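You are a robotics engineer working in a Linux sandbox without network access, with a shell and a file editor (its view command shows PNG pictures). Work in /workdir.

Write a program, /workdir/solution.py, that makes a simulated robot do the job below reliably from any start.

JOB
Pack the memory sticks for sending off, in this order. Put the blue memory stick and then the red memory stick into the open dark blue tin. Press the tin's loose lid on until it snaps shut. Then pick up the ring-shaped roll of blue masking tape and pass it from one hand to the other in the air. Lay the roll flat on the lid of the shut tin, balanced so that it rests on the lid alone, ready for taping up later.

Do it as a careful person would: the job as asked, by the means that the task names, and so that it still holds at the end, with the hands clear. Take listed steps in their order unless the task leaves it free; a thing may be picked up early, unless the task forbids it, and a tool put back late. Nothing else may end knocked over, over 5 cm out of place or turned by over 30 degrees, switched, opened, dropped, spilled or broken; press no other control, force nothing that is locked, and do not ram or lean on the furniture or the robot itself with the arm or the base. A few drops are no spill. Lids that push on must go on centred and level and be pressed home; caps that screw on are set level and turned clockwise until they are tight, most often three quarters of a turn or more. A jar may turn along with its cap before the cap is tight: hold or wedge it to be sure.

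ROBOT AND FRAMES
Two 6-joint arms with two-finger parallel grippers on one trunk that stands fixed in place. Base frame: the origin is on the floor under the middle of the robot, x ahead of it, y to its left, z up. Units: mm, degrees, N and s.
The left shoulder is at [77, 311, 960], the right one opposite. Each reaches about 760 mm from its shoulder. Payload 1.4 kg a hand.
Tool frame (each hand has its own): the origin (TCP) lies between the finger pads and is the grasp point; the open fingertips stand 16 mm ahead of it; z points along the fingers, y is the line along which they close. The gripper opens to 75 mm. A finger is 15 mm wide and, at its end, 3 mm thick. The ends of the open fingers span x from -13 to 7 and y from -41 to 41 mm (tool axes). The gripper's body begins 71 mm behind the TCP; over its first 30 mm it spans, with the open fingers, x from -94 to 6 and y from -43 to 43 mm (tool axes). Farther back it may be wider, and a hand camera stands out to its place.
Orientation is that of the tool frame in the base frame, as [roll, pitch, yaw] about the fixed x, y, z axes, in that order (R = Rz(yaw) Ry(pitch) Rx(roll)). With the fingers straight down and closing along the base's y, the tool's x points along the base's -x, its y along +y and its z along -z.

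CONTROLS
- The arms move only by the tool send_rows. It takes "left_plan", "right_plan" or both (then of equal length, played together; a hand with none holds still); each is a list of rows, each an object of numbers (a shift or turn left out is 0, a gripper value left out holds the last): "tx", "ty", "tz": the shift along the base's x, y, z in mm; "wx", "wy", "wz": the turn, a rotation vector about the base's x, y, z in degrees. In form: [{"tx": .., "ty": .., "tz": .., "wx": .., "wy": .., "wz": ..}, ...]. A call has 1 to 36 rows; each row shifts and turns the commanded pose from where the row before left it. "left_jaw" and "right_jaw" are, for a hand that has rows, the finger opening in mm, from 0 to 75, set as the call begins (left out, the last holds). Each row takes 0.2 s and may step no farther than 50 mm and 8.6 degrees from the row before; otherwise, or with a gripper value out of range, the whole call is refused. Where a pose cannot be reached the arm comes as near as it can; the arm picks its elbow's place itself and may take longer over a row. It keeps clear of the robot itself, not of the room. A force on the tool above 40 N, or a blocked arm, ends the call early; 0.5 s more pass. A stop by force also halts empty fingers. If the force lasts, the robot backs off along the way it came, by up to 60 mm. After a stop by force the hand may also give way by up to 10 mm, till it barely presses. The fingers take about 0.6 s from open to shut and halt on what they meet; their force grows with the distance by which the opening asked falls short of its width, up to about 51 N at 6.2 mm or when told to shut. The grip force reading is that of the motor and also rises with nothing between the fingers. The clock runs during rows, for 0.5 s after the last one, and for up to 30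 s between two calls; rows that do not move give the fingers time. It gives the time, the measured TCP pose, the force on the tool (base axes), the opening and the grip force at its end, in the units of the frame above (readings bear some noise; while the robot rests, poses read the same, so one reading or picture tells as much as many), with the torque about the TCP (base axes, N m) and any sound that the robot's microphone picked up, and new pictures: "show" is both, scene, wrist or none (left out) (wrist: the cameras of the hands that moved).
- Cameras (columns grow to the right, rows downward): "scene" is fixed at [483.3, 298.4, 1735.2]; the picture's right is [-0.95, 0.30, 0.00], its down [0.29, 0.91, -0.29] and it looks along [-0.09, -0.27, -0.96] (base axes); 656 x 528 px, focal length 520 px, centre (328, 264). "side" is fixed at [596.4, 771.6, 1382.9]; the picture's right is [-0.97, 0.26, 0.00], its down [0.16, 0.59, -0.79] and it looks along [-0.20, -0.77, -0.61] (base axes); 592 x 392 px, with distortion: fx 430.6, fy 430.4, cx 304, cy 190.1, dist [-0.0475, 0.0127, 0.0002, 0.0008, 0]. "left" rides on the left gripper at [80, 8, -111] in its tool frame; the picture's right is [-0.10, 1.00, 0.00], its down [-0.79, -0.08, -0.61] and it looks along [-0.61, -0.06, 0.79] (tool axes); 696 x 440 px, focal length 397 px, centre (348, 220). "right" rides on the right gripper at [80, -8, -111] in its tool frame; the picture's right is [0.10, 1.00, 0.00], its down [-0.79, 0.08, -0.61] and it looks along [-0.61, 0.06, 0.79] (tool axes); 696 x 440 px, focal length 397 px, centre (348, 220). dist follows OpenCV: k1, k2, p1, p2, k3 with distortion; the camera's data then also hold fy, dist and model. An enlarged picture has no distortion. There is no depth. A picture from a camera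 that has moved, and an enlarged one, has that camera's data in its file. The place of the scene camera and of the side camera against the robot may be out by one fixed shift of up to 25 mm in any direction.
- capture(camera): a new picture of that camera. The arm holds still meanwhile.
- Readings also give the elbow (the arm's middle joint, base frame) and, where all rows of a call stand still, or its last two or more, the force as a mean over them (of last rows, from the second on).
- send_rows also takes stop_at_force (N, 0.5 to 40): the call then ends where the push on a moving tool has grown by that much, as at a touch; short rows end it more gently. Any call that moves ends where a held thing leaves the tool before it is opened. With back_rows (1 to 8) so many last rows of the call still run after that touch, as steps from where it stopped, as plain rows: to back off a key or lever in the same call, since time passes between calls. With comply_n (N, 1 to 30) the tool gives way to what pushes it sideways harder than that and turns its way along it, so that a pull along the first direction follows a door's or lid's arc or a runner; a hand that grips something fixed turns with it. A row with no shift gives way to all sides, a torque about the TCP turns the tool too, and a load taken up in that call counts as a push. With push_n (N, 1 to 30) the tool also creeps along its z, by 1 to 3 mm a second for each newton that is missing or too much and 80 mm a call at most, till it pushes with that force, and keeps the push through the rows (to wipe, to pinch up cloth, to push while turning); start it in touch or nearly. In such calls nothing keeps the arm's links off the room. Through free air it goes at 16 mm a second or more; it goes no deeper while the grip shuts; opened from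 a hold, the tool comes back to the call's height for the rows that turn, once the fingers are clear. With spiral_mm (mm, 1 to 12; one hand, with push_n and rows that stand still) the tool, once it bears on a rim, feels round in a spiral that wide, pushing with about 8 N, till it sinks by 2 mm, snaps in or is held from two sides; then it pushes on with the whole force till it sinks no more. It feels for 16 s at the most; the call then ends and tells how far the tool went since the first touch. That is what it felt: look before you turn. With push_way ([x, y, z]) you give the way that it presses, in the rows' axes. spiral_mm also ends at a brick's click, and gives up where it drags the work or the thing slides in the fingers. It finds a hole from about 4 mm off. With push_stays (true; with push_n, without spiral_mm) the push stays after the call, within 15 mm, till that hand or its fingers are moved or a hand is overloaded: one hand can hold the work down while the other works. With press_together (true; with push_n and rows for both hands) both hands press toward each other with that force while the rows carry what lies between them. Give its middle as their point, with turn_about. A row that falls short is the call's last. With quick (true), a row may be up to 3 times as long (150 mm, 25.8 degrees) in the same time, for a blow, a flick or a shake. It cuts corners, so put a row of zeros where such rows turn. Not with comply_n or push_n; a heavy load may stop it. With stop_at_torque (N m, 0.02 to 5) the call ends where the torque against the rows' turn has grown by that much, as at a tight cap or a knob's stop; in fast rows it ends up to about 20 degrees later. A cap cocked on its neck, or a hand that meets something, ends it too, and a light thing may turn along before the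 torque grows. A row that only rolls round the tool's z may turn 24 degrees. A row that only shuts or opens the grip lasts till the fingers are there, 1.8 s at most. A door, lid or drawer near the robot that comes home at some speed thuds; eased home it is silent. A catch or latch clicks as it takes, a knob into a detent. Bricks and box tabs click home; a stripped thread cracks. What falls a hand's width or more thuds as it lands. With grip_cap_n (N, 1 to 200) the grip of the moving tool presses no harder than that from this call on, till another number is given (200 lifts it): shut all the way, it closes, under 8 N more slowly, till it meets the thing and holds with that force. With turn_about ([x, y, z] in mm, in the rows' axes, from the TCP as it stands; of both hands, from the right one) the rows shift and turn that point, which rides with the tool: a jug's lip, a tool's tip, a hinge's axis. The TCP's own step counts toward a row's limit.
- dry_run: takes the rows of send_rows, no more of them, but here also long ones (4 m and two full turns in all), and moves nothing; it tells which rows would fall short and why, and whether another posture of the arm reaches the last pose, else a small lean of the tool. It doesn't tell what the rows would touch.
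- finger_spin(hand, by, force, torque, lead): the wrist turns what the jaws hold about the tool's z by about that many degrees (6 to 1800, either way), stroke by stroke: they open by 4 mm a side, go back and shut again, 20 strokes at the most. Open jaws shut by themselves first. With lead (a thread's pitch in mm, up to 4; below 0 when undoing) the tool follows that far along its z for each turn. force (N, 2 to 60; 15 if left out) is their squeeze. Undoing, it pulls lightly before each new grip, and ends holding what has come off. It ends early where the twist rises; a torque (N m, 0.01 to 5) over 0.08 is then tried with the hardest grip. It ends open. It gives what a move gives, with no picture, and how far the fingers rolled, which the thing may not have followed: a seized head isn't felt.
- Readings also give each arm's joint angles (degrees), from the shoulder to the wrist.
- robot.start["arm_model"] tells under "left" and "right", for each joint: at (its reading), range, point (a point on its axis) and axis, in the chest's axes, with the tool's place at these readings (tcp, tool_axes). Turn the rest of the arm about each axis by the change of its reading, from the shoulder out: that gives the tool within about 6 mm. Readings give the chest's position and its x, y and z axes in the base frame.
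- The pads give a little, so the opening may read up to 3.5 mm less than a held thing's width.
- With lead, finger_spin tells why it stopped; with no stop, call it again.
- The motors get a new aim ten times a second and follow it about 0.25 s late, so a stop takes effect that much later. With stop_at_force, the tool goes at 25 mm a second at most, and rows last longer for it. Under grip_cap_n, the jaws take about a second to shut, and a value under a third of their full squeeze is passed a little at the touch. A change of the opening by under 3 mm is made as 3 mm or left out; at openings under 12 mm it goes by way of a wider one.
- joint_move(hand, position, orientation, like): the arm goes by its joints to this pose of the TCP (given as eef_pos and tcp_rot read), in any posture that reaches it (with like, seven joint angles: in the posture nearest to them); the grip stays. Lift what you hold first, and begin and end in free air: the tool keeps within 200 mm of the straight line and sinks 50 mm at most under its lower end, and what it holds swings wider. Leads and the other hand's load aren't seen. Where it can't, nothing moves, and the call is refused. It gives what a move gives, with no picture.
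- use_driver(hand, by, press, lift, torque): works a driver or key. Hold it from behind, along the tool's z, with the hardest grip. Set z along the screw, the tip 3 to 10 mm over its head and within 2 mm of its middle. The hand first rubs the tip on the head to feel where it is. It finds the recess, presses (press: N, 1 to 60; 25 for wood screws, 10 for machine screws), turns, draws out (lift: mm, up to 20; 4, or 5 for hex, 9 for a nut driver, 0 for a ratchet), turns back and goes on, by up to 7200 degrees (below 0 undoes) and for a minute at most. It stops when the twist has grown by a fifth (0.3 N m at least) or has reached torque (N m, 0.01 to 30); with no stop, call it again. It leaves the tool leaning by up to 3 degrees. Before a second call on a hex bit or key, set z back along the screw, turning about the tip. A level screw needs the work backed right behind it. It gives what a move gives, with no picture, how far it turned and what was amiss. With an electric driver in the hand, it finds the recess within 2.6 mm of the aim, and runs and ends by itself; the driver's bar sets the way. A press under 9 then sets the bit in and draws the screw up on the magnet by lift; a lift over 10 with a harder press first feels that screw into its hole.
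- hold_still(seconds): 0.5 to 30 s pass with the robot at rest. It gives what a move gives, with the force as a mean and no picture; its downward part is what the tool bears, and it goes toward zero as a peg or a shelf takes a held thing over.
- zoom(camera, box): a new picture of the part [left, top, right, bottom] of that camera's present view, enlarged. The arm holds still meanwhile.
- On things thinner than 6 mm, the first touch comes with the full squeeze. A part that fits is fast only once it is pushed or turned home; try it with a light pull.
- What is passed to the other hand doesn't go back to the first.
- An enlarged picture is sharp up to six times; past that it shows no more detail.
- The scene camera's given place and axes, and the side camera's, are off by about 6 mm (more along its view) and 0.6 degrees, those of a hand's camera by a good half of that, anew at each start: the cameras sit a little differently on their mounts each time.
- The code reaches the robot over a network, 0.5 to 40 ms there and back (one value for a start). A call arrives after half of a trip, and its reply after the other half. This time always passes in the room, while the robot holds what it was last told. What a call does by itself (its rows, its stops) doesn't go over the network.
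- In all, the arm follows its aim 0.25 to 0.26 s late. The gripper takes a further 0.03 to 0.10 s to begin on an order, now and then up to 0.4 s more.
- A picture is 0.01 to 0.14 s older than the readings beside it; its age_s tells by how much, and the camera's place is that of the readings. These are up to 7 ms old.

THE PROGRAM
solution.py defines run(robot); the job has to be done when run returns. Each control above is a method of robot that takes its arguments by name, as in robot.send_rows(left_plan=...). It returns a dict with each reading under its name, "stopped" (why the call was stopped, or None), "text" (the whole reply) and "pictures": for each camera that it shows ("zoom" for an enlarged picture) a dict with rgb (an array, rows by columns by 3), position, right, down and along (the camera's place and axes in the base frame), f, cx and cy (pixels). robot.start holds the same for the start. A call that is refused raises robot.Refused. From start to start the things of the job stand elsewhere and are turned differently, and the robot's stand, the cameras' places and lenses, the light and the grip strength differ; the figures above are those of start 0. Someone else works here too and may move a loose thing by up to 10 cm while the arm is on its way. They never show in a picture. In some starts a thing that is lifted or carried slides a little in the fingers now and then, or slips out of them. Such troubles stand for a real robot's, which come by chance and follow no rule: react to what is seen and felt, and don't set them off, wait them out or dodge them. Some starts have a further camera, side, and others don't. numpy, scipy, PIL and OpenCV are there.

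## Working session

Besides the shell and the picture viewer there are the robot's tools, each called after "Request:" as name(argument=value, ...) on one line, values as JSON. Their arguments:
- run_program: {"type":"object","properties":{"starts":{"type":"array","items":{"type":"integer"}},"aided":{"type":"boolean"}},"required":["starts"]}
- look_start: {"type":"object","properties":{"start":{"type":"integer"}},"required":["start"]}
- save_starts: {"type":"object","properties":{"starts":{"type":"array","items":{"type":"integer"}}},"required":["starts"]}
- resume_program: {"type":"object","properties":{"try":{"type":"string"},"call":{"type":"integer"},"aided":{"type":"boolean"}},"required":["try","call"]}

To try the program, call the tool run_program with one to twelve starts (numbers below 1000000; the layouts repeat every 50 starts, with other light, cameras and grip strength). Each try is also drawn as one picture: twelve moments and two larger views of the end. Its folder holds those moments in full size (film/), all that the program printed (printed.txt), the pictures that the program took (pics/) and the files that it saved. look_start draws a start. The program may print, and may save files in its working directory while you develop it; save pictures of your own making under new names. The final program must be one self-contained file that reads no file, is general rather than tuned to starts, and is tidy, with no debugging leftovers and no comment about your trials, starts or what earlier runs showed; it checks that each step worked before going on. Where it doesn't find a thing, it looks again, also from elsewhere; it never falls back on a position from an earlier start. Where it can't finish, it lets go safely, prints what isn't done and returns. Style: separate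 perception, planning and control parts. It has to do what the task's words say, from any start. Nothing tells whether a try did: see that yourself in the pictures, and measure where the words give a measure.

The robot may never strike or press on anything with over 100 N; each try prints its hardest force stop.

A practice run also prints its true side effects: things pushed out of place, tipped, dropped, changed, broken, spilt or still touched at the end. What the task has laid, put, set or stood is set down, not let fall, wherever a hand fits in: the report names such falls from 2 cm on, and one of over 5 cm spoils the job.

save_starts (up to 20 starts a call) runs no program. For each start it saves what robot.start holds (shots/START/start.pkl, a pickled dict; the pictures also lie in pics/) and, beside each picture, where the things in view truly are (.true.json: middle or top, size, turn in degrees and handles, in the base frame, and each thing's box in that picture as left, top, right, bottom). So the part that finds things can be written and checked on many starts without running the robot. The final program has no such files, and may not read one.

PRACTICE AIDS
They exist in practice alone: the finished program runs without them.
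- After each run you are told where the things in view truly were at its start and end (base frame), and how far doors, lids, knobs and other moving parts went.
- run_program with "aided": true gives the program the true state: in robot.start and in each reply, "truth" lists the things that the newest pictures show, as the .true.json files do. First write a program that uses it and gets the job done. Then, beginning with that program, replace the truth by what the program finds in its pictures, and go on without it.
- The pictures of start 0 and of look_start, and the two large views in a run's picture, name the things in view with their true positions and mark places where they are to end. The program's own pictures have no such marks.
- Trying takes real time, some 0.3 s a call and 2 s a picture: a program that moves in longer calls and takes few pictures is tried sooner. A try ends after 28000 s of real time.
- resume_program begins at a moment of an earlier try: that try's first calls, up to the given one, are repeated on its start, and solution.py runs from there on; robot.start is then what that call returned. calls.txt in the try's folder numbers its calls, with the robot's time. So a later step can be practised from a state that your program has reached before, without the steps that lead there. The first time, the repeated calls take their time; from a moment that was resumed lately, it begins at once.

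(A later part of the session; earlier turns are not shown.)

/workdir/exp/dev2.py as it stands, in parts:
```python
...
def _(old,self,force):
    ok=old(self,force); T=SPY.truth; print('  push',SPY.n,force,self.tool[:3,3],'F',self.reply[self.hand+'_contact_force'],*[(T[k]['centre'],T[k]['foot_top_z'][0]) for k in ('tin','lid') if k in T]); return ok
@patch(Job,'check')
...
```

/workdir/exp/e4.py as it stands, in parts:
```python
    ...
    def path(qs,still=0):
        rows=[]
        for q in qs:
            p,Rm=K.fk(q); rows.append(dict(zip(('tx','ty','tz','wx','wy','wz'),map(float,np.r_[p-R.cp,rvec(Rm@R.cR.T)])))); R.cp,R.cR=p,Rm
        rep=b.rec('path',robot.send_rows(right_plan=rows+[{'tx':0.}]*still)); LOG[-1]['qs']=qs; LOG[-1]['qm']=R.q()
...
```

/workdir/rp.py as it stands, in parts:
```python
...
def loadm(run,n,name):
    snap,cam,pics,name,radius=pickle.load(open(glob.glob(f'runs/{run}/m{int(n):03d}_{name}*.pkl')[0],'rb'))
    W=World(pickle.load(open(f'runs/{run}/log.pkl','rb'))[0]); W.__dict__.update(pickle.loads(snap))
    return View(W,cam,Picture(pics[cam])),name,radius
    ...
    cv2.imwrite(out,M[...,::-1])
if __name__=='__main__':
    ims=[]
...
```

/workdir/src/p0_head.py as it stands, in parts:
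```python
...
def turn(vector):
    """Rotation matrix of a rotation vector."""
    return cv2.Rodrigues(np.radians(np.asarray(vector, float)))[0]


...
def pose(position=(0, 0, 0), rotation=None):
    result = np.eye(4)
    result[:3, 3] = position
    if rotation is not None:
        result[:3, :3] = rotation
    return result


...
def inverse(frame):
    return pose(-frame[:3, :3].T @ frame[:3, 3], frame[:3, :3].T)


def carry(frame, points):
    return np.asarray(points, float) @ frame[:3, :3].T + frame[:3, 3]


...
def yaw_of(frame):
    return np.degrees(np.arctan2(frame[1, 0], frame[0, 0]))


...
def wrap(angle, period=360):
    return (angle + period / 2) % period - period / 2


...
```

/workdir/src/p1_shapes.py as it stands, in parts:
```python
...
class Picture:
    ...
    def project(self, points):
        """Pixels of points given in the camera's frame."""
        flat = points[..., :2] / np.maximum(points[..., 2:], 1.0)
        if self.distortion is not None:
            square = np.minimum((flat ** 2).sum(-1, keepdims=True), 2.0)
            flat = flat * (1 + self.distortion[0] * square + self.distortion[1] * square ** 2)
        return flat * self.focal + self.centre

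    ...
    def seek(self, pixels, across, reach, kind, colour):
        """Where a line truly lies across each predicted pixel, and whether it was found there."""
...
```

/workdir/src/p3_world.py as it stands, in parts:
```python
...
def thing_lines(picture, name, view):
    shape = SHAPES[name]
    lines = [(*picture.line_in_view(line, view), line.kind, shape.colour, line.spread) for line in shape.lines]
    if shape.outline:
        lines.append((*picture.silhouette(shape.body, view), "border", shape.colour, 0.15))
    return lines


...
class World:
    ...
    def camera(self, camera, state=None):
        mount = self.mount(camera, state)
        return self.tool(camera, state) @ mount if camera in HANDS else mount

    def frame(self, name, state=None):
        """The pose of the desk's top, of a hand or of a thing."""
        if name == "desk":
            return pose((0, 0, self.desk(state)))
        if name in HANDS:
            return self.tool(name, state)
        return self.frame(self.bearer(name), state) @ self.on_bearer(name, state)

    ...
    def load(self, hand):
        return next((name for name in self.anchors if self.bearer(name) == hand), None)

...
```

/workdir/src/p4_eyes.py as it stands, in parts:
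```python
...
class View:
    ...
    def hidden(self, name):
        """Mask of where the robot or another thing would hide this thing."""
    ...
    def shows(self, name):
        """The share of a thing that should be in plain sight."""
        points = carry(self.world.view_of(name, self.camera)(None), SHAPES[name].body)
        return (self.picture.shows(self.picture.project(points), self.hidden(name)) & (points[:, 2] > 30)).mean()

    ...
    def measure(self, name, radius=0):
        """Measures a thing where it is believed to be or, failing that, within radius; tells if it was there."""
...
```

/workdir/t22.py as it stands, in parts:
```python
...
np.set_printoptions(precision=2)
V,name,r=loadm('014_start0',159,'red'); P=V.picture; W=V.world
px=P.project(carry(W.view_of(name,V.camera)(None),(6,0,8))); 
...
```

```bash
cd /workdir && cat > t24.py <<'E'
import sys,os,re
sys.argv=['x']
exec(open('rp.py').read().split("if __name__")[0])
np.set_printoptions(precision=2)
out=[]
for run in ('014_start0','015_start0','015_start1','015_start7'):
    L=pickle.load(open(f'runs/{run}/log.pkl','rb'))
    for f in sorted(glob.glob(f'runs/{run}/m*_tin.pkl')):
        n=int(os.path.basename(f)[1:4])
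        if 'shut' in f or not os.path.exists(f.replace('_tin','_lid')): continue
        V,name,r=loadm(run,n,'tin'); W=V.world; P=V.picture
        T={t['name']:t for t in L[n]['truth']}
        if 'tin lid' not in T or 'tin' not in T: continue
        cam=W.camera(V.camera); lid=W.frame('lid')
        lc=np.array(T['tin lid']['centre']); lc[2]=np.mean(T['tin lid']['foot_top_z'])
        tc=np.array(T['tin']['centre']); tc[2]=758.5
        est=W.frame('tin'); pos=carry(lid,(0,0,1.5))+turn((0,0,wrap(yaw_of(est)-T['tin']['yaw'],180)))@(tc-lc)-(0,0,8.5)
        F=pose(pos,est[:3,:3]); view=inverse(cam)@F; hid=V.hidden('tin'); s=''
        V.measure('tin',r); after=W.frame('tin'); rel=inverse(F)@W.frame('tin'); rel[:3,3]-=F[:3,:3].T@(W.frame('lid')-lid)[:3,3]
        eye=inverse(view)[:3,3]; sx=np.sign(eye[0])
        res=[]
        for k,(pts,across,kind,colour,sp) in enumerate(thing_lines(P,'tin',view)):
            px=P.project(carry(view,pts)); sh=P.shows(px,hid)
            for part,sel in (('near',(pts[:,0]*sx>43)&(abs(pts[:,1])<18)),('far',(pts[:,0]*sx<-43)&(abs(pts[:,1])<18)),('side',abs(pts[:,0])<36)):
                m=sh&sel
                if m.sum()>=5:
                    t,fd=P.seek(px[m],across[m],12,kind,colour)
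                    if fd.sum()>=4:
                        d=((t-px[m])*across[m]).sum(1)[fd]*carry(view,pts[m])[fd,2]/P.focal[0]; s+=f' {["bord","rim","foot"][k]}-{part} {np.median(d):.1f}'
        print(run[-6:],n,'eye',(eye*(sx,1,1)).round().astype(int),'est-true',rel[:3,3]*(sx,1,1),s)
E
python3 t24.py
```

```text
start0 187 eye [175  82 131] est-true [0.65 3.47 2.12]  bord-far 2.3 bord-side -1.6 rim-near -1.2 rim-side -1.4 foot-near -2.8 foot-side -4.9
start0 191 eye [123  -5 119] est-true [-2.33 -0.31 -0.97]  bord-side -0.2 rim-near -1.0
start0 194 eye [122  -9 118] est-true [-1.88 -0.53 -1.04]  bord-side -0.4 rim-near -0.7
start0 197 eye [122  -8 116] est-true [-1.93  0.28 -1.56]  bord-side -0.5 rim-near -0.4 foot-near -1.7
start0 86 eye [163  78 144] est-true [-1.79  0.23 -0.57]  bord-far 1.6 bord-side -1.7 rim-near -1.3 rim-side -1.9 foot-near -2.8 foot-side -3.8
start0 90 eye [110  -8 129] est-true [-2.08  0.75 -2.17]  rim-near 0.8 foot-near -1.7
start0 93 eye [110  -8 127] est-true [-3.88 -0.66 -1.6 ]  rim-near 0.9 foot-near -1.5
start0 96 eye [108 -10 132] est-true [-2.18  1.24 -1.08]  bord-side -0.3 rim-near -1.0
start0 99 eye [109 -10 131] est-true [-1.47  0.43 -0.98]  bord-side -0.3 rim-near 0.7
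start0 102 eye [111  -7 126] est-true [-3.39  0.71 -0.86]  rim-near -3.2 foot-near -2.2
start0 130 eye [159  74 145] est-true [-2.3   0.28 -1.53]  bord-far 0.2 bord-side -2.4 rim-near -0.5 rim-side -1.9 foot-near -2.0 foot-side -4.0
start0 134 eye [112  -8 126] est-true [-2.95 -0.24  1.62]  rim-near 0.3 foot-near -2.2
start0 137 eye [111 -10 133] est-true [-1.52  0.28 -0.87]  rim-near 0.6 foot-near -1.8
start0 140 eye [110  -8 128] est-true [-2.38  0.78 -1.24]  rim-near 0.1 foot-near -2.4
start0 151 eye [154  73 144] est-true [-2.76  0.36 -1.57]  bord-far -1.0 bord-side -2.9 rim-near -0.4 rim-side -1.6 foot-near -1.7 foot-side -3.0
start0 155 eye [114  -8 123] est-true [-2.67  0.26 -1.96]  rim-near 0.3 foot-near -2.3
start0 166 eye [158  72 142] est-true [-1.9  -0.44 -0.61]  bord-far -0.4 bord-side -1.1 rim-near -0.4 rim-side -3.1 foot-near -1.7 foot-side 5.4
start0 170 eye [113 -10 123] est-true [-1.8  -0.2  -1.69]  bord-side -0.0 rim-near 0.9 foot-near -1.6
start0 173 eye [116  -9 118] est-true [-1.43  0.36 -1.09]  bord-side -0.3 rim-near 1.0 foot-near -1.5
start0 176 eye [113 -11 123] est-true [-1.93 -0.24 -1.47]  bord-side -0.5 rim-near 0.8 foot-near -1.7
start0 179 eye [113 -10 122] est-true [-1.89  0.36 -0.95]  bord-side -0.5 rim-near 0.3 foot-near -2.1
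start0 182 eye [115  -9 122] est-true [-2.05  0.35 -0.78]  bord-side -0.4 rim-near 0.1 foot-near -2.2
start1 150 eye [181  76 117] est-true [4.31 4.77 2.18]  bord-far 1.6 bord-side -0.3 rim-near -1.0 rim-side -3.3 foot-near 3.9 foot-side -5.4
start1 154 eye [131   0 107] est-true [1.45 7.99 0.68]  bord-side -1.3 rim-near 0.8
start1 165 eye [180  87 106] est-true [-0.03  4.95 -1.6 ]  bord-far 0.7 bord-side -3.2 rim-near -1.0 rim-side -0.4 foot-near -2.3 foot-side -5.0
start1 169 eye [131   4  94] est-true [-0.43  0.6  -0.95]  bord-side -0.9 foot-near -0.2
start1 200 eye [172  79 129] est-true [ 2.31  4.72 -0.41]  bord-far -0.5 bord-side -2.8 rim-near 0.4 rim-side -2.3 foot-near -1.1 foot-side -4.2
start1 204 eye [122  -2 120] est-true [-1.4   1.62 -2.78]  bord-side -1.5 rim-near 1.1
start1 207 eye [122  -7 110] est-true [-1.96 -0.49 -1.12]  rim-near -1.2 foot-near -1.0
start1 210 eye [118  -9 117] est-true [-1.98  1.   -1.22]  bord-side -1.7 rim-near 0.5
start1 213 eye [120  -9 121] est-true [-1.18  0.84 -1.63]  bord-side -1.4 rim-near 1.5
start1 216 eye [123 -10 114] est-true [-0.34 -0.12 -2.34]  rim-near 1.3 foot-near -1.3
start7 96 eye [155  77 139] est-true [-0.6   0.18 -0.57]  bord-far 1.0 bord-side -1.8 rim-near -0.2 rim-side 0.9 foot-near -1.8 foot-side -4.2
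start7 100 eye [104  -7 124] est-true [-1.79 -0.06 -1.29]  rim-near -1.0
start7 103 eye [105  -7 124] est-true [-1.68 -0.25 -1.41]  rim-near -0.8
start7 106 eye [105  -5 124] est-true [-1.25  0.34 -1.5 ]  rim-near -0.4
start7 109 eye [104  -9 124] est-true [-1.68 -0.32 -1.63]  rim-near -0.7
start7 112 eye [104  -8 123] est-true [-1.84 -0.13 -1.31]  rim-near -1.0
start7 123 eye [146  76 140] est-true [-3.67  0.53 -0.42]  bord-far 1.3 bord-side -2.0 rim-near -2.2 rim-side 1.3 foot-near -3.6 foot-side -3.9
start7 127 eye [102  -9 121] est-true [-1.76  0.1  -1.6 ]  bord-side -0.4 rim-near -0.8
start7 130 eye [ 99 -10 129] est-true [-1.94 -0.11 -2.08]  bord-side -0.5 rim-near -0.6
start7 133 eye [ 98  -9 129] est-true [-1.89 -0.04 -1.88]  bord-side -0.4 rim-near -1.0
start7 136 eye [100  -8 128] est-true [-2.19  0.14 -1.34]  bord-side -0.4 rim-near -1.2
start7 139 eye [100  -9 130] est-true [-1.85  0.49 -1.18]  bord-side -0.6 rim-near -1.2
```

```bash
cd /workdir && wc -l src/* && cat src/p0_head.py src/p1_shapes.py
```

```text
  183 src/p0_head.py
  226 src/p1_shapes.py
  106 src/p2_find.py
  237 src/p3_world.py
  198 src/p4_eyes.py
  323 src/p5_plan.py
  113 src/p6_arm.py
  327 src/p7_job.py
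 1713 total
"""Pack two memory sticks into a tin, press its lid on and lay a roll of tape on the lid.

Units: mm, degrees, N.  Poses are 4 x 4 matrices in the base frame unless named otherwise.
Parts: geometry, perception, planning, control, and the job itself.
"""
import functools
import itertools
from dataclasses import dataclass, replace

import cv2
import numpy as np
from scipy.spatial import cKDTree
from scipy.spatial.transform import Rotation

HANDS = ("left", "right")


class StepFailed(Exception):
    """A step did not work; the text says why."""


# ======================================================================================
# Geometry
# ======================================================================================

def turn(vector):
    """Rotation matrix of a rotation vector."""
    return cv2.Rodrigues(np.radians(np.asarray(vector, float)))[0]


def turn_vector(matrix):
    axis = np.array([matrix[2, 1] - matrix[1, 2], matrix[0, 2] - matrix[2, 0], matrix[1, 0] - matrix[0, 1]]) / 2
    sine, cosine = np.linalg.norm(axis), (np.trace(matrix) - 1) / 2
    if cosine < -0.9:
        return Rotation.from_matrix(matrix).as_rotvec(degrees=True)
    return axis * np.degrees(np.arctan2(sine, cosine)) / max(sine, 1e-12)


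def pose(position=(0, 0, 0), rotation=None):
    result = np.eye(4)
    result[:3, 3] = position
    if rotation is not None:
        result[:3, :3] = rotation
    return result


def flat_pose(x, y, z, yaw):
    return pose((x, y, z), turn((0, 0, yaw)))


def inverse(frame):
    return pose(-frame[:3, :3].T @ frame[:3, 3], frame[:3, :3].T)


def carry(frame, points):
    return np.asarray(points, float) @ frame[:3, :3].T + frame[:3, 3]


def nudged(frame, change):
    """The frame shifted by change[:3] and turned about its own origin by change[3:]."""
    return pose(frame[:3, 3] + change[:3], turn(change[3:]) @ frame[:3, :3])


def shifted(frame, shift):
    return pose(frame[:3, 3] + shift, frame[:3, :3])


def raised(frame, height):
    return shifted(frame, (0, 0, height))


def difference(goal, frame):
    """The change that nudges frame onto goal."""
    return np.r_[goal[:3, 3] - frame[:3, 3], turn_vector(goal[:3, :3] @ frame[:3, :3].T)]


def yaw_of(frame):
    return np.degrees(np.arctan2(frame[1, 0], frame[0, 0]))


def tilt_of(frame):
    return np.degrees(np.arccos(min(1.0, abs(frame[2, 2]))))


def wrap(angle, period=360):
    return (angle + period / 2) % period - period / 2


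def length(vector):
    return float(np.linalg.norm(vector))


def box(xs, ys, zs):
    return np.array(list(itertools.product(xs, ys, zs)), float)


def outside_by(x, y, size_x, size_y, radius):
    """Signed distance to a rounded rectangle."""
    dx, dy = np.abs(x) - size_x / 2 + radius, np.abs(y) - size_y / 2 + radius
    return np.hypot(np.maximum(dx, 0), np.maximum(dy, 0)) + np.minimum(np.maximum(dx, dy), 0) - radius


def rounded_loop(size_x, size_y, radius, z, spacing=2.0):
    """Points and outward normals round a rounded rectangle (a circle if radius is half the size)."""
    points, normals = [], []
    half = np.array([size_x, size_y]) / 2 - radius
    corners = half * np.array([(1, 1), (-1, 1), (-1, -1), (1, -1)])
    for k, corner in enumerate(corners):
        count = max(2, round(radius * np.pi / 2 / spacing))
        for angle in np.pi / 2 * (k + (np.arange(count) + 0.5) / count):
            normals.append((np.cos(angle), np.sin(angle)))
            points.append(corner + radius * np.array(normals[-1]))
        side = np.round([np.cos(np.pi / 2 * (k + 1)), np.sin(np.pi / 2 * (k + 1))])
        edge = corners[(k + 1) % 4] - corner
        count = round(length(edge) / spacing)
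        for part in (np.arange(count) + 0.5) / max(count, 1):
            normals.append(side)
            points.append(corner + radius * side + part * edge)
    column = np.ones((len(points), 1))
    return np.hstack([points, z * column]), np.hstack([normals, 0 * column])


def rounded_solid(size_x, size_y, radius, levels, spacing=2.0):
    """Surface points of an upright solid; levels are (inset, z)."""
    return np.vstack([rounded_loop(size_x - 2 * inset, size_y - 2 * inset,
                                   max(radius - inset, 0.1), z, spacing)[0] for inset, z in levels])


class Kinematics:
    """Closed-form model of one arm, with its link sizes taken from the robot's own description."""

    MOVING = [0, 1, 3, 4, 5, 6]

    def __init__(self, model, chest):
        points = np.array(model["point"]) + chest
        axes = np.array(model["axis"])
        upper, fore = points[3] - points[1], points[4] - points[3]
        wrist = points[5] + axes[5] * ((points[4] - points[5]) @ axes[5])
        self.base = np.array([*points[0][:2], 0.0])
        self.sign = np.sign(axes[0][2])
        self.shoulder = np.array([length(points[1][:2] - points[0][:2]), 0, points[1][2]])
        self.links = length(upper), length(fore), length(wrist - points[4])
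        self.crook = model["at"][3] - np.degrees(np.arccos(upper @ fore / length(upper) / length(fore)))
        self.wrist = np.array(model["tool_axes"]) @ (wrist - chest - model["tcp"])
        self.limits = np.array(model["range"])[self.MOVING]

    def forward(self, joints):
        heading = turn((0, 0, self.sign * joints[0]))
        pitch = joints[1] + joints[2] + joints[3]
        slopes = np.radians([joints[1], joints[1] + joints[2] - self.crook, pitch])
        wrist = self.shoulder + [np.sin(slopes) @ self.links, 0, np.cos(slopes) @ self.links]
        rotation = (heading @ turn((0, pitch, 0)) @ turn((self.sign * (joints[4] - 90), 0, 0))
                    @ turn((0, 0, self.sign * joints[5])))
        return pose(self.base + heading @ wrist - rotation @ self.wrist, rotation)

    def joints_for(self, tool):
        """Joint angles for a tool pose, or None where it is too far away."""
        upper, fore, link = self.links
        wrist = carry(tool, self.wrist) - self.base
        heading = np.degrees(np.arctan2(wrist[1], wrist[0]))
        local = turn((0, 0, -heading)) @ tool[:3, :3]
        pitch = np.arctan2(local[0, 2], local[2, 2]) % (2 * np.pi)
        swing = np.degrees(np.arcsin(np.clip(-local[1, 2], -1, 1)))
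        roll = np.degrees(np.arctan2(local[1, 0], local[1, 1]))
        out = np.hypot(wrist[0], wrist[1]) - self.shoulder[0] - link * np.sin(pitch)
        up = wrist[2] - self.shoulder[2] - link * np.cos(pitch)
        cosine = (out ** 2 + up ** 2 - upper ** 2 - fore ** 2) / (2 * upper * fore)
        if abs(cosine) > 1:
            return None
        bend = np.arccos(cosine)
        lift = np.degrees(np.arctan2(out, up) - np.arctan2(fore * np.sin(bend), upper + fore * cosine))
        elbow = np.degrees(bend) + self.crook
        return np.array([self.sign * heading, lift, elbow, np.degrees(pitch) - lift - elbow,
                         90 + self.sign * swing, self.sign * roll])

    def room(self, joints):
        """Degrees left to the nearest joint limit or to a straight elbow."""
        return min((joints - self.limits[:, 0]).min(), (self.limits[:, 1] - joints).min(),
                   (joints[2] - self.crook - 6) / 2)

    def slack(self, tool):
        joints = self.joints_for(tool)
        return -99.0 if joints is None else self.room(joints)


# ======================================================================================
# Perception: what the things and the gripper look like
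# ======================================================================================

NOMINAL_DESK_Z = 750.0      # first guess only: the hand cameras measure it
TIP = np.array([0.85, 0, 16])   # midway between the fingertips, in the tool frame
OPEN = 75.0


@dataclass
class Line:
    """A line on a thing that shows in pictures."""
    points: np.ndarray
    normals: np.ndarray
    kind: str               # "border" of the thing's colour, any "step", or a bright "ridge"
    facing: int = 0         # 1 or -1: seen only where its normal faces to or from the camera
    spread: float = 0.15    # how well the model knows its place


@dataclass
class Shape:
    """A thing, with its origin in the middle of its underside and x along its length."""
    size: tuple
    radius: float           # of its corners
    body: np.ndarray
    colour: str
    lines: tuple = ()
    outline: bool = True    # whether the silhouette of body is a dependable line
    period: int = 360       # it looks the same when turned by this; 0 if round
    wall: float = 0.0       # thickness of its wall if it is hollow


def make_stick(colour):
    """The coloured body lies toward +x; the metal plug takes the other 12 mm."""
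    body = rounded_solid(43.5, 17.6, 1.7, [(1, 0), (0, 1), (0, 6.9), (1, 7.9)]) + (6, 0, 0)
    return Shape((56, 18, 8), 2, body, colour)


def make_roll():
    points, normals = rounded_loop(82.3, 82.3, 41.15, 24.9, 3)
    return Shape((112, 112, 25), 56, rounded_solid(111.7, 111.7, 55.85, [(0, 0), (0, 24.8)], 3), "tape",
                 (Line(points, -normals, "border"),), period=0, wall=18)


SHAPES = {
    "blue stick": make_stick("blue"),
    "red stick": make_stick("red"),
    "tin": Shape((94, 59, 17), 12, rounded_solid(94, 59, 12, [(1.5, 0), (0, 2), (0, 17)]), "dark",
                 (Line(*rounded_loop(93.6, 58.6, 12, 16.2), "border", facing=-1),
                  Line(*rounded_loop(88, 53, 9.5, 16.2), "step", facing=1, spread=0.3),
                  Line(*rounded_loop(92.4, 57.4, 11.5, 1.5), "step", facing=1, spread=0.5)),
                 outline=False, period=180, wall=3),
    "lid": Shape((96, 61, 3), 13, rounded_solid(96, 61, 13, [(0, 0), (0, 2), (1, 3)]), "dark",
                 (Line(*rounded_loop(73.6, 40.2, 2.5, 3), "ridge", spread=0.08),)),
    "shut tin": Shape((96, 61, 20), 13, rounded_solid(96, 61, 13, [(2.5, 0), (0, 17), (0, 19), (1, 20)]), "dark",
                      (Line(*rounded_loop(73.6, 40.2, 2.5, 20), "ridge", spread=0.08),
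                       Line(*rounded_loop(95.6, 60.6, 13, 19.2), "border", facing=-1)), outline=False),
    "roll": make_roll(),
}
STICKS = ("blue stick", "red stick")
TIN_FLOOR = 4.0
TIN_MOUTH = rounded_loop(88, 53, 9.5, 16.5)[0]


def tool_pose(tip, heading, pitch, swing=0.0):
    """The tool with its fingertips at tip, pointing down and by pitch along the heading, away from its camera."""
    rotation = turn((0, 0, heading)) @ turn((swing, 0, 0)) @ turn((0, 180 - pitch, 0))
    return pose(tip - rotation @ TIP, rotation)


def finger_end(side, opening):
    """Corners of the last 21 mm of a finger, in the tool frame."""
    corners = ((5.85, 16, 2.45), (6.65, 15, 2.45), (-4.95, 16, 2.45), (6.35, -5, 6.3), (-23.1, -5, 6.3))
    return np.array([(x, side * (opening / 2 + out), z) for x, z, thick in corners for out in (0, thick)])


def finger_root(side, opening):
    corners = ((6.4, -5, 6.3), (-23.1, -5, 6.3), (7, -45, 22), (-65, -45, 22), (7, -72, 24), (-94, -72, 24))
    return np.array([(x, side * (opening / 2 + out), z) for x, z, thick in corners for out in (0, thick)])


def gripper_parts(opening):
    """Convex pieces of the gripper, in the tool frame."""
    fingers = [part(side, opening) for part in (finger_end, finger_root) for side in (-1, 1)]
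    return fingers + [box((7, -94), (-50, 50), (-61, -90)), box((-10, -78), (-34, 34), (-90, -200))]


CAMERA_BOX = box((66, 102), (-22, 22), (-100, -134))


# ======================================================================================
# Perception: pictures
# ======================================================================================

# The colours that may meet at the border of a thing; one named twice stands against any other.
BORDERS = {"blue": [("blue", "blue")], "red": [("red", "red")], "tape": [("tape", "tape"), ("dark", "wood")],
           "dark": [("dark", "wood")], "black": [("black", "wood")]}


def soft(value, width):
    """A smooth step from 0 to 1 as value passes 0."""
    return (0.5 + 0.5 * np.tanh(value / (2 * width))).astype(np.float32)


def without_holes(values):
    """A colour map with the gaps filled that lettering leaves in it."""
    outlines = cv2.findContours((values > 0.5).astype(np.uint8), cv2.RETR_EXTERNAL, cv2.CHAIN_APPROX_SIMPLE)[0]
    return cv2.erode(cv2.drawContours(np.zeros_like(values), outlines, -1, 1.0, cv2.FILLED), np.ones((3, 3), np.uint8))


class Picture:
    """A camera picture with maps of the colours that matter, balanced against the desk's wood."""

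    def __init__(self, data, wood=None):
        left, _, right = np.linalg.svd(np.c_[data["right"], data["down"], data["along"]])
        self.pose = pose(data["position"], left @ right)
        self.focal = np.array([data["f"], data.get("fy", data["f"])])
        self.centre = np.array([data["cx"], data["cy"]])
        self.distortion = data.get("dist")
        self.rgb = np.asarray(data["rgb"], np.float32)
        self.height, self.width = self.rgb.shape[:2]
        smooth = cv2.GaussianBlur(self.rgb, (0, 0), 0.8) + 4
        r, g, b = cv2.split(smooth)
        wooden = (r > 1.03 * g) & (r < 1.5 * g) & (g > 1.15 * b) & (g < 2.2 * b) & (r > 90)
        if wooden.mean() > 0.03:
            wood = np.median(smooth[wooden], axis=0)
        self.wood = np.array([210.0, 175.0, 115.0]) if wood is None else wood
        r, g, b = cv2.split(np.log(smooth / self.wood).astype(np.float32))
        light = (r + g + b) / 3
        self.maps = {
            "wood": soft(0.32 - (b - r), 0.05) * soft(0.27 - (r - g), 0.04) * soft(light + 1.6, 0.1)
            * soft(r - g + 0.2, 0.04) * soft(b - r + 0.7, 0.1),
            "blue": soft(b - r - 0.85, 0.1) * soft(b - g - 0.66 + 0.3 * np.clip(light + 0.8, -1, 0), 0.04),
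            "tape": soft(b - r - 0.7, 0.08) * soft(b - g - 0.55, 0.03),
            "cool": soft(b - r - 0.85, 0.1),
            "red": soft(r - g - 0.33, 0.05) * soft(r + 2.2, 0.1),
            "dark": np.maximum(soft(b - r - 0.42, 0.05), soft(-1.6 - light, 0.15)),
            "black": soft(-0.7 - light, 0.1),
            "light": light,
        }
        for colour in ("blue", "red"):
            self.maps[colour] = np.maximum(self.maps[colour], without_holes(self.maps[colour]) - self.maps["wood"])

    def project(self, points):
        """Pixels of points given in the camera's frame."""
        flat = points[..., :2] / np.maximum(points[..., 2:], 1.0)
        if self.distortion is not None:
            square = np.minimum((flat ** 2).sum(-1, keepdims=True), 2.0)
            flat = flat * (1 + self.distortion[0] * square + self.distortion[1] * square ** 2)
        return flat * self.focal + self.centre

    def cover(self, parts, margin):
        """Mask of what convex parts (camera frame) hide."""
        mask = np.zeros((self.height, self.width), np.uint8)
        for part in parts:
            if part[:, 2].min() > 5:
                cv2.fillConvexPoly(mask, cv2.convexHull(self.project(part).astype(np.int32)), 1)
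        return cv2.dilate(mask, np.ones((2 * margin + 1,) * 2, np.uint8))

    def shows(self, pixels, hidden):
        inside = ((pixels > 4) & (pixels < (self.width - 4, self.height - 4))).all(1)
        columns, rows = np.where(inside[:, None], pixels, 0).astype(int).T
        return inside & (hidden[rows, columns] == 0)

    def silhouette(self, body, view, spacing=3.0):
        """Points of a convex body on its silhouette, with the outward directions in the picture."""
        pixels = self.project(carry(view, body))
        first = cv2.convexHull(pixels.astype(np.float32), returnPoints=False)[:, 0]
        second = np.roll(first, -1)
        edges = pixels[second] - pixels[first]
        sizes = np.linalg.norm(edges, axis=1) + 1e-9
        way = np.r_[0, np.cumsum(sizes)]
        spacing = max(spacing, way[-1] / 250)
        places = np.arange(spacing / 2, way[-1], spacing)
        index = np.searchsorted(way, places) - 1
        part = ((places - way[index]) / sizes[index])[:, None]
        normals = np.c_[edges[:, 1], -edges[:, 0]] / sizes[:, None]
        normals *= np.sign((normals * (pixels[first] - pixels.mean(0))).sum())
        return body[first[index]] * (1 - part) + body[second[index]] * part, normals[index]

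    def line_in_view(self, line, view):
        """The points of a line that can show, with the directions across it in the picture."""
        eye = inverse(view)[:3, 3]
        rays = eye - line.points
        facing = (rays * line.normals).sum(1) / np.linalg.norm(rays, axis=1)
        keep = line.facing * facing > 0.03 if line.facing else np.full(len(rays), eye[2] > line.points[0, 2])
        points, normals = line.points[keep], line.normals[keep]
        pixels = self.project(carry(view, points))
        along = self.project(carry(view, points + np.cross((0, 0, 1), normals))) - pixels
        across = np.c_[along[:, 1], -along[:, 0]] / (np.linalg.norm(along, axis=1)[:, None] + 1e-9)
        outward = self.project(carry(view, points + normals)) - pixels
        return points, across * np.sign((across * outward).sum(1))[:, None]

    @staticmethod
    def _profiles(image, pixels, across, offsets, breadth):
        along = np.c_[-across[:, 1], across[:, 0]]
        total = 0
        for step in range(-breadth, breadth + 1):
            grid = pixels[:, None] + offsets[:, None] * across[:, None] + step * along[:, None] - 0.5
            total = total + cv2.remap(image, grid.astype(np.float32), None, cv2.INTER_LINEAR,
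                                      borderMode=cv2.BORDER_REPLICATE)
        return total / (2 * breadth + 1)

    def seek(self, pixels, across, reach, kind, colour):
        """Where a line truly lies across each predicted pixel, and whether it was found there."""
        offsets = np.arange(-np.ceil(reach) - 4, np.ceil(reach) + 4.1, 0.5)
        values = self._profiles(self.rgb, pixels, across, offsets, 3 if kind == "step" else 1)
        if kind == "ridge":
            values = values[..., 1:].mean(2)
            strength = values[:, 8:-8] - np.maximum(values[:, 3:-13], values[:, 13:-3])
        else:
            strength = np.linalg.norm(values[:, 9:-7] - values[:, 7:-9], axis=2)
        merit = strength * np.exp(-0.5 * (offsets[8:-8] / (1.5 * reach)) ** 2)
        fitting = np.full_like(strength, kind != "border")
        for pair in BORDERS[colour] if kind == "border" else ():
            inner, outer = (self._profiles(self.maps[name], pixels, across, offsets, 1) for name in pair)
            fitting = np.maximum(fitting, inner[:, 2:-14] * (1 - outer if pair[0] == pair[1] else outer)[:, 14:-2])
        peaks = (strength[:, 1:-1] >= strength[:, :-2]) & (strength[:, 1:-1] > strength[:, 2:])
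        best = (peaks * (merit * fitting)[:, 1:-1]).argmax(1) + 1
        rows = np.arange(len(best))
        before, top, after = (strength[rows, best + k] for k in (-1, 0, 1))
        fine = np.clip(0.5 * (before - after) / np.minimum(before - 2 * top + after, -1e-6), -1, 1)
        found = peaks[rows, best - 1] & (top > 3) & (fitting[rows, best] > 0.35)
        return pixels + (offsets[8:-8][best] + 0.5 * fine)[:, None] * across, found
```

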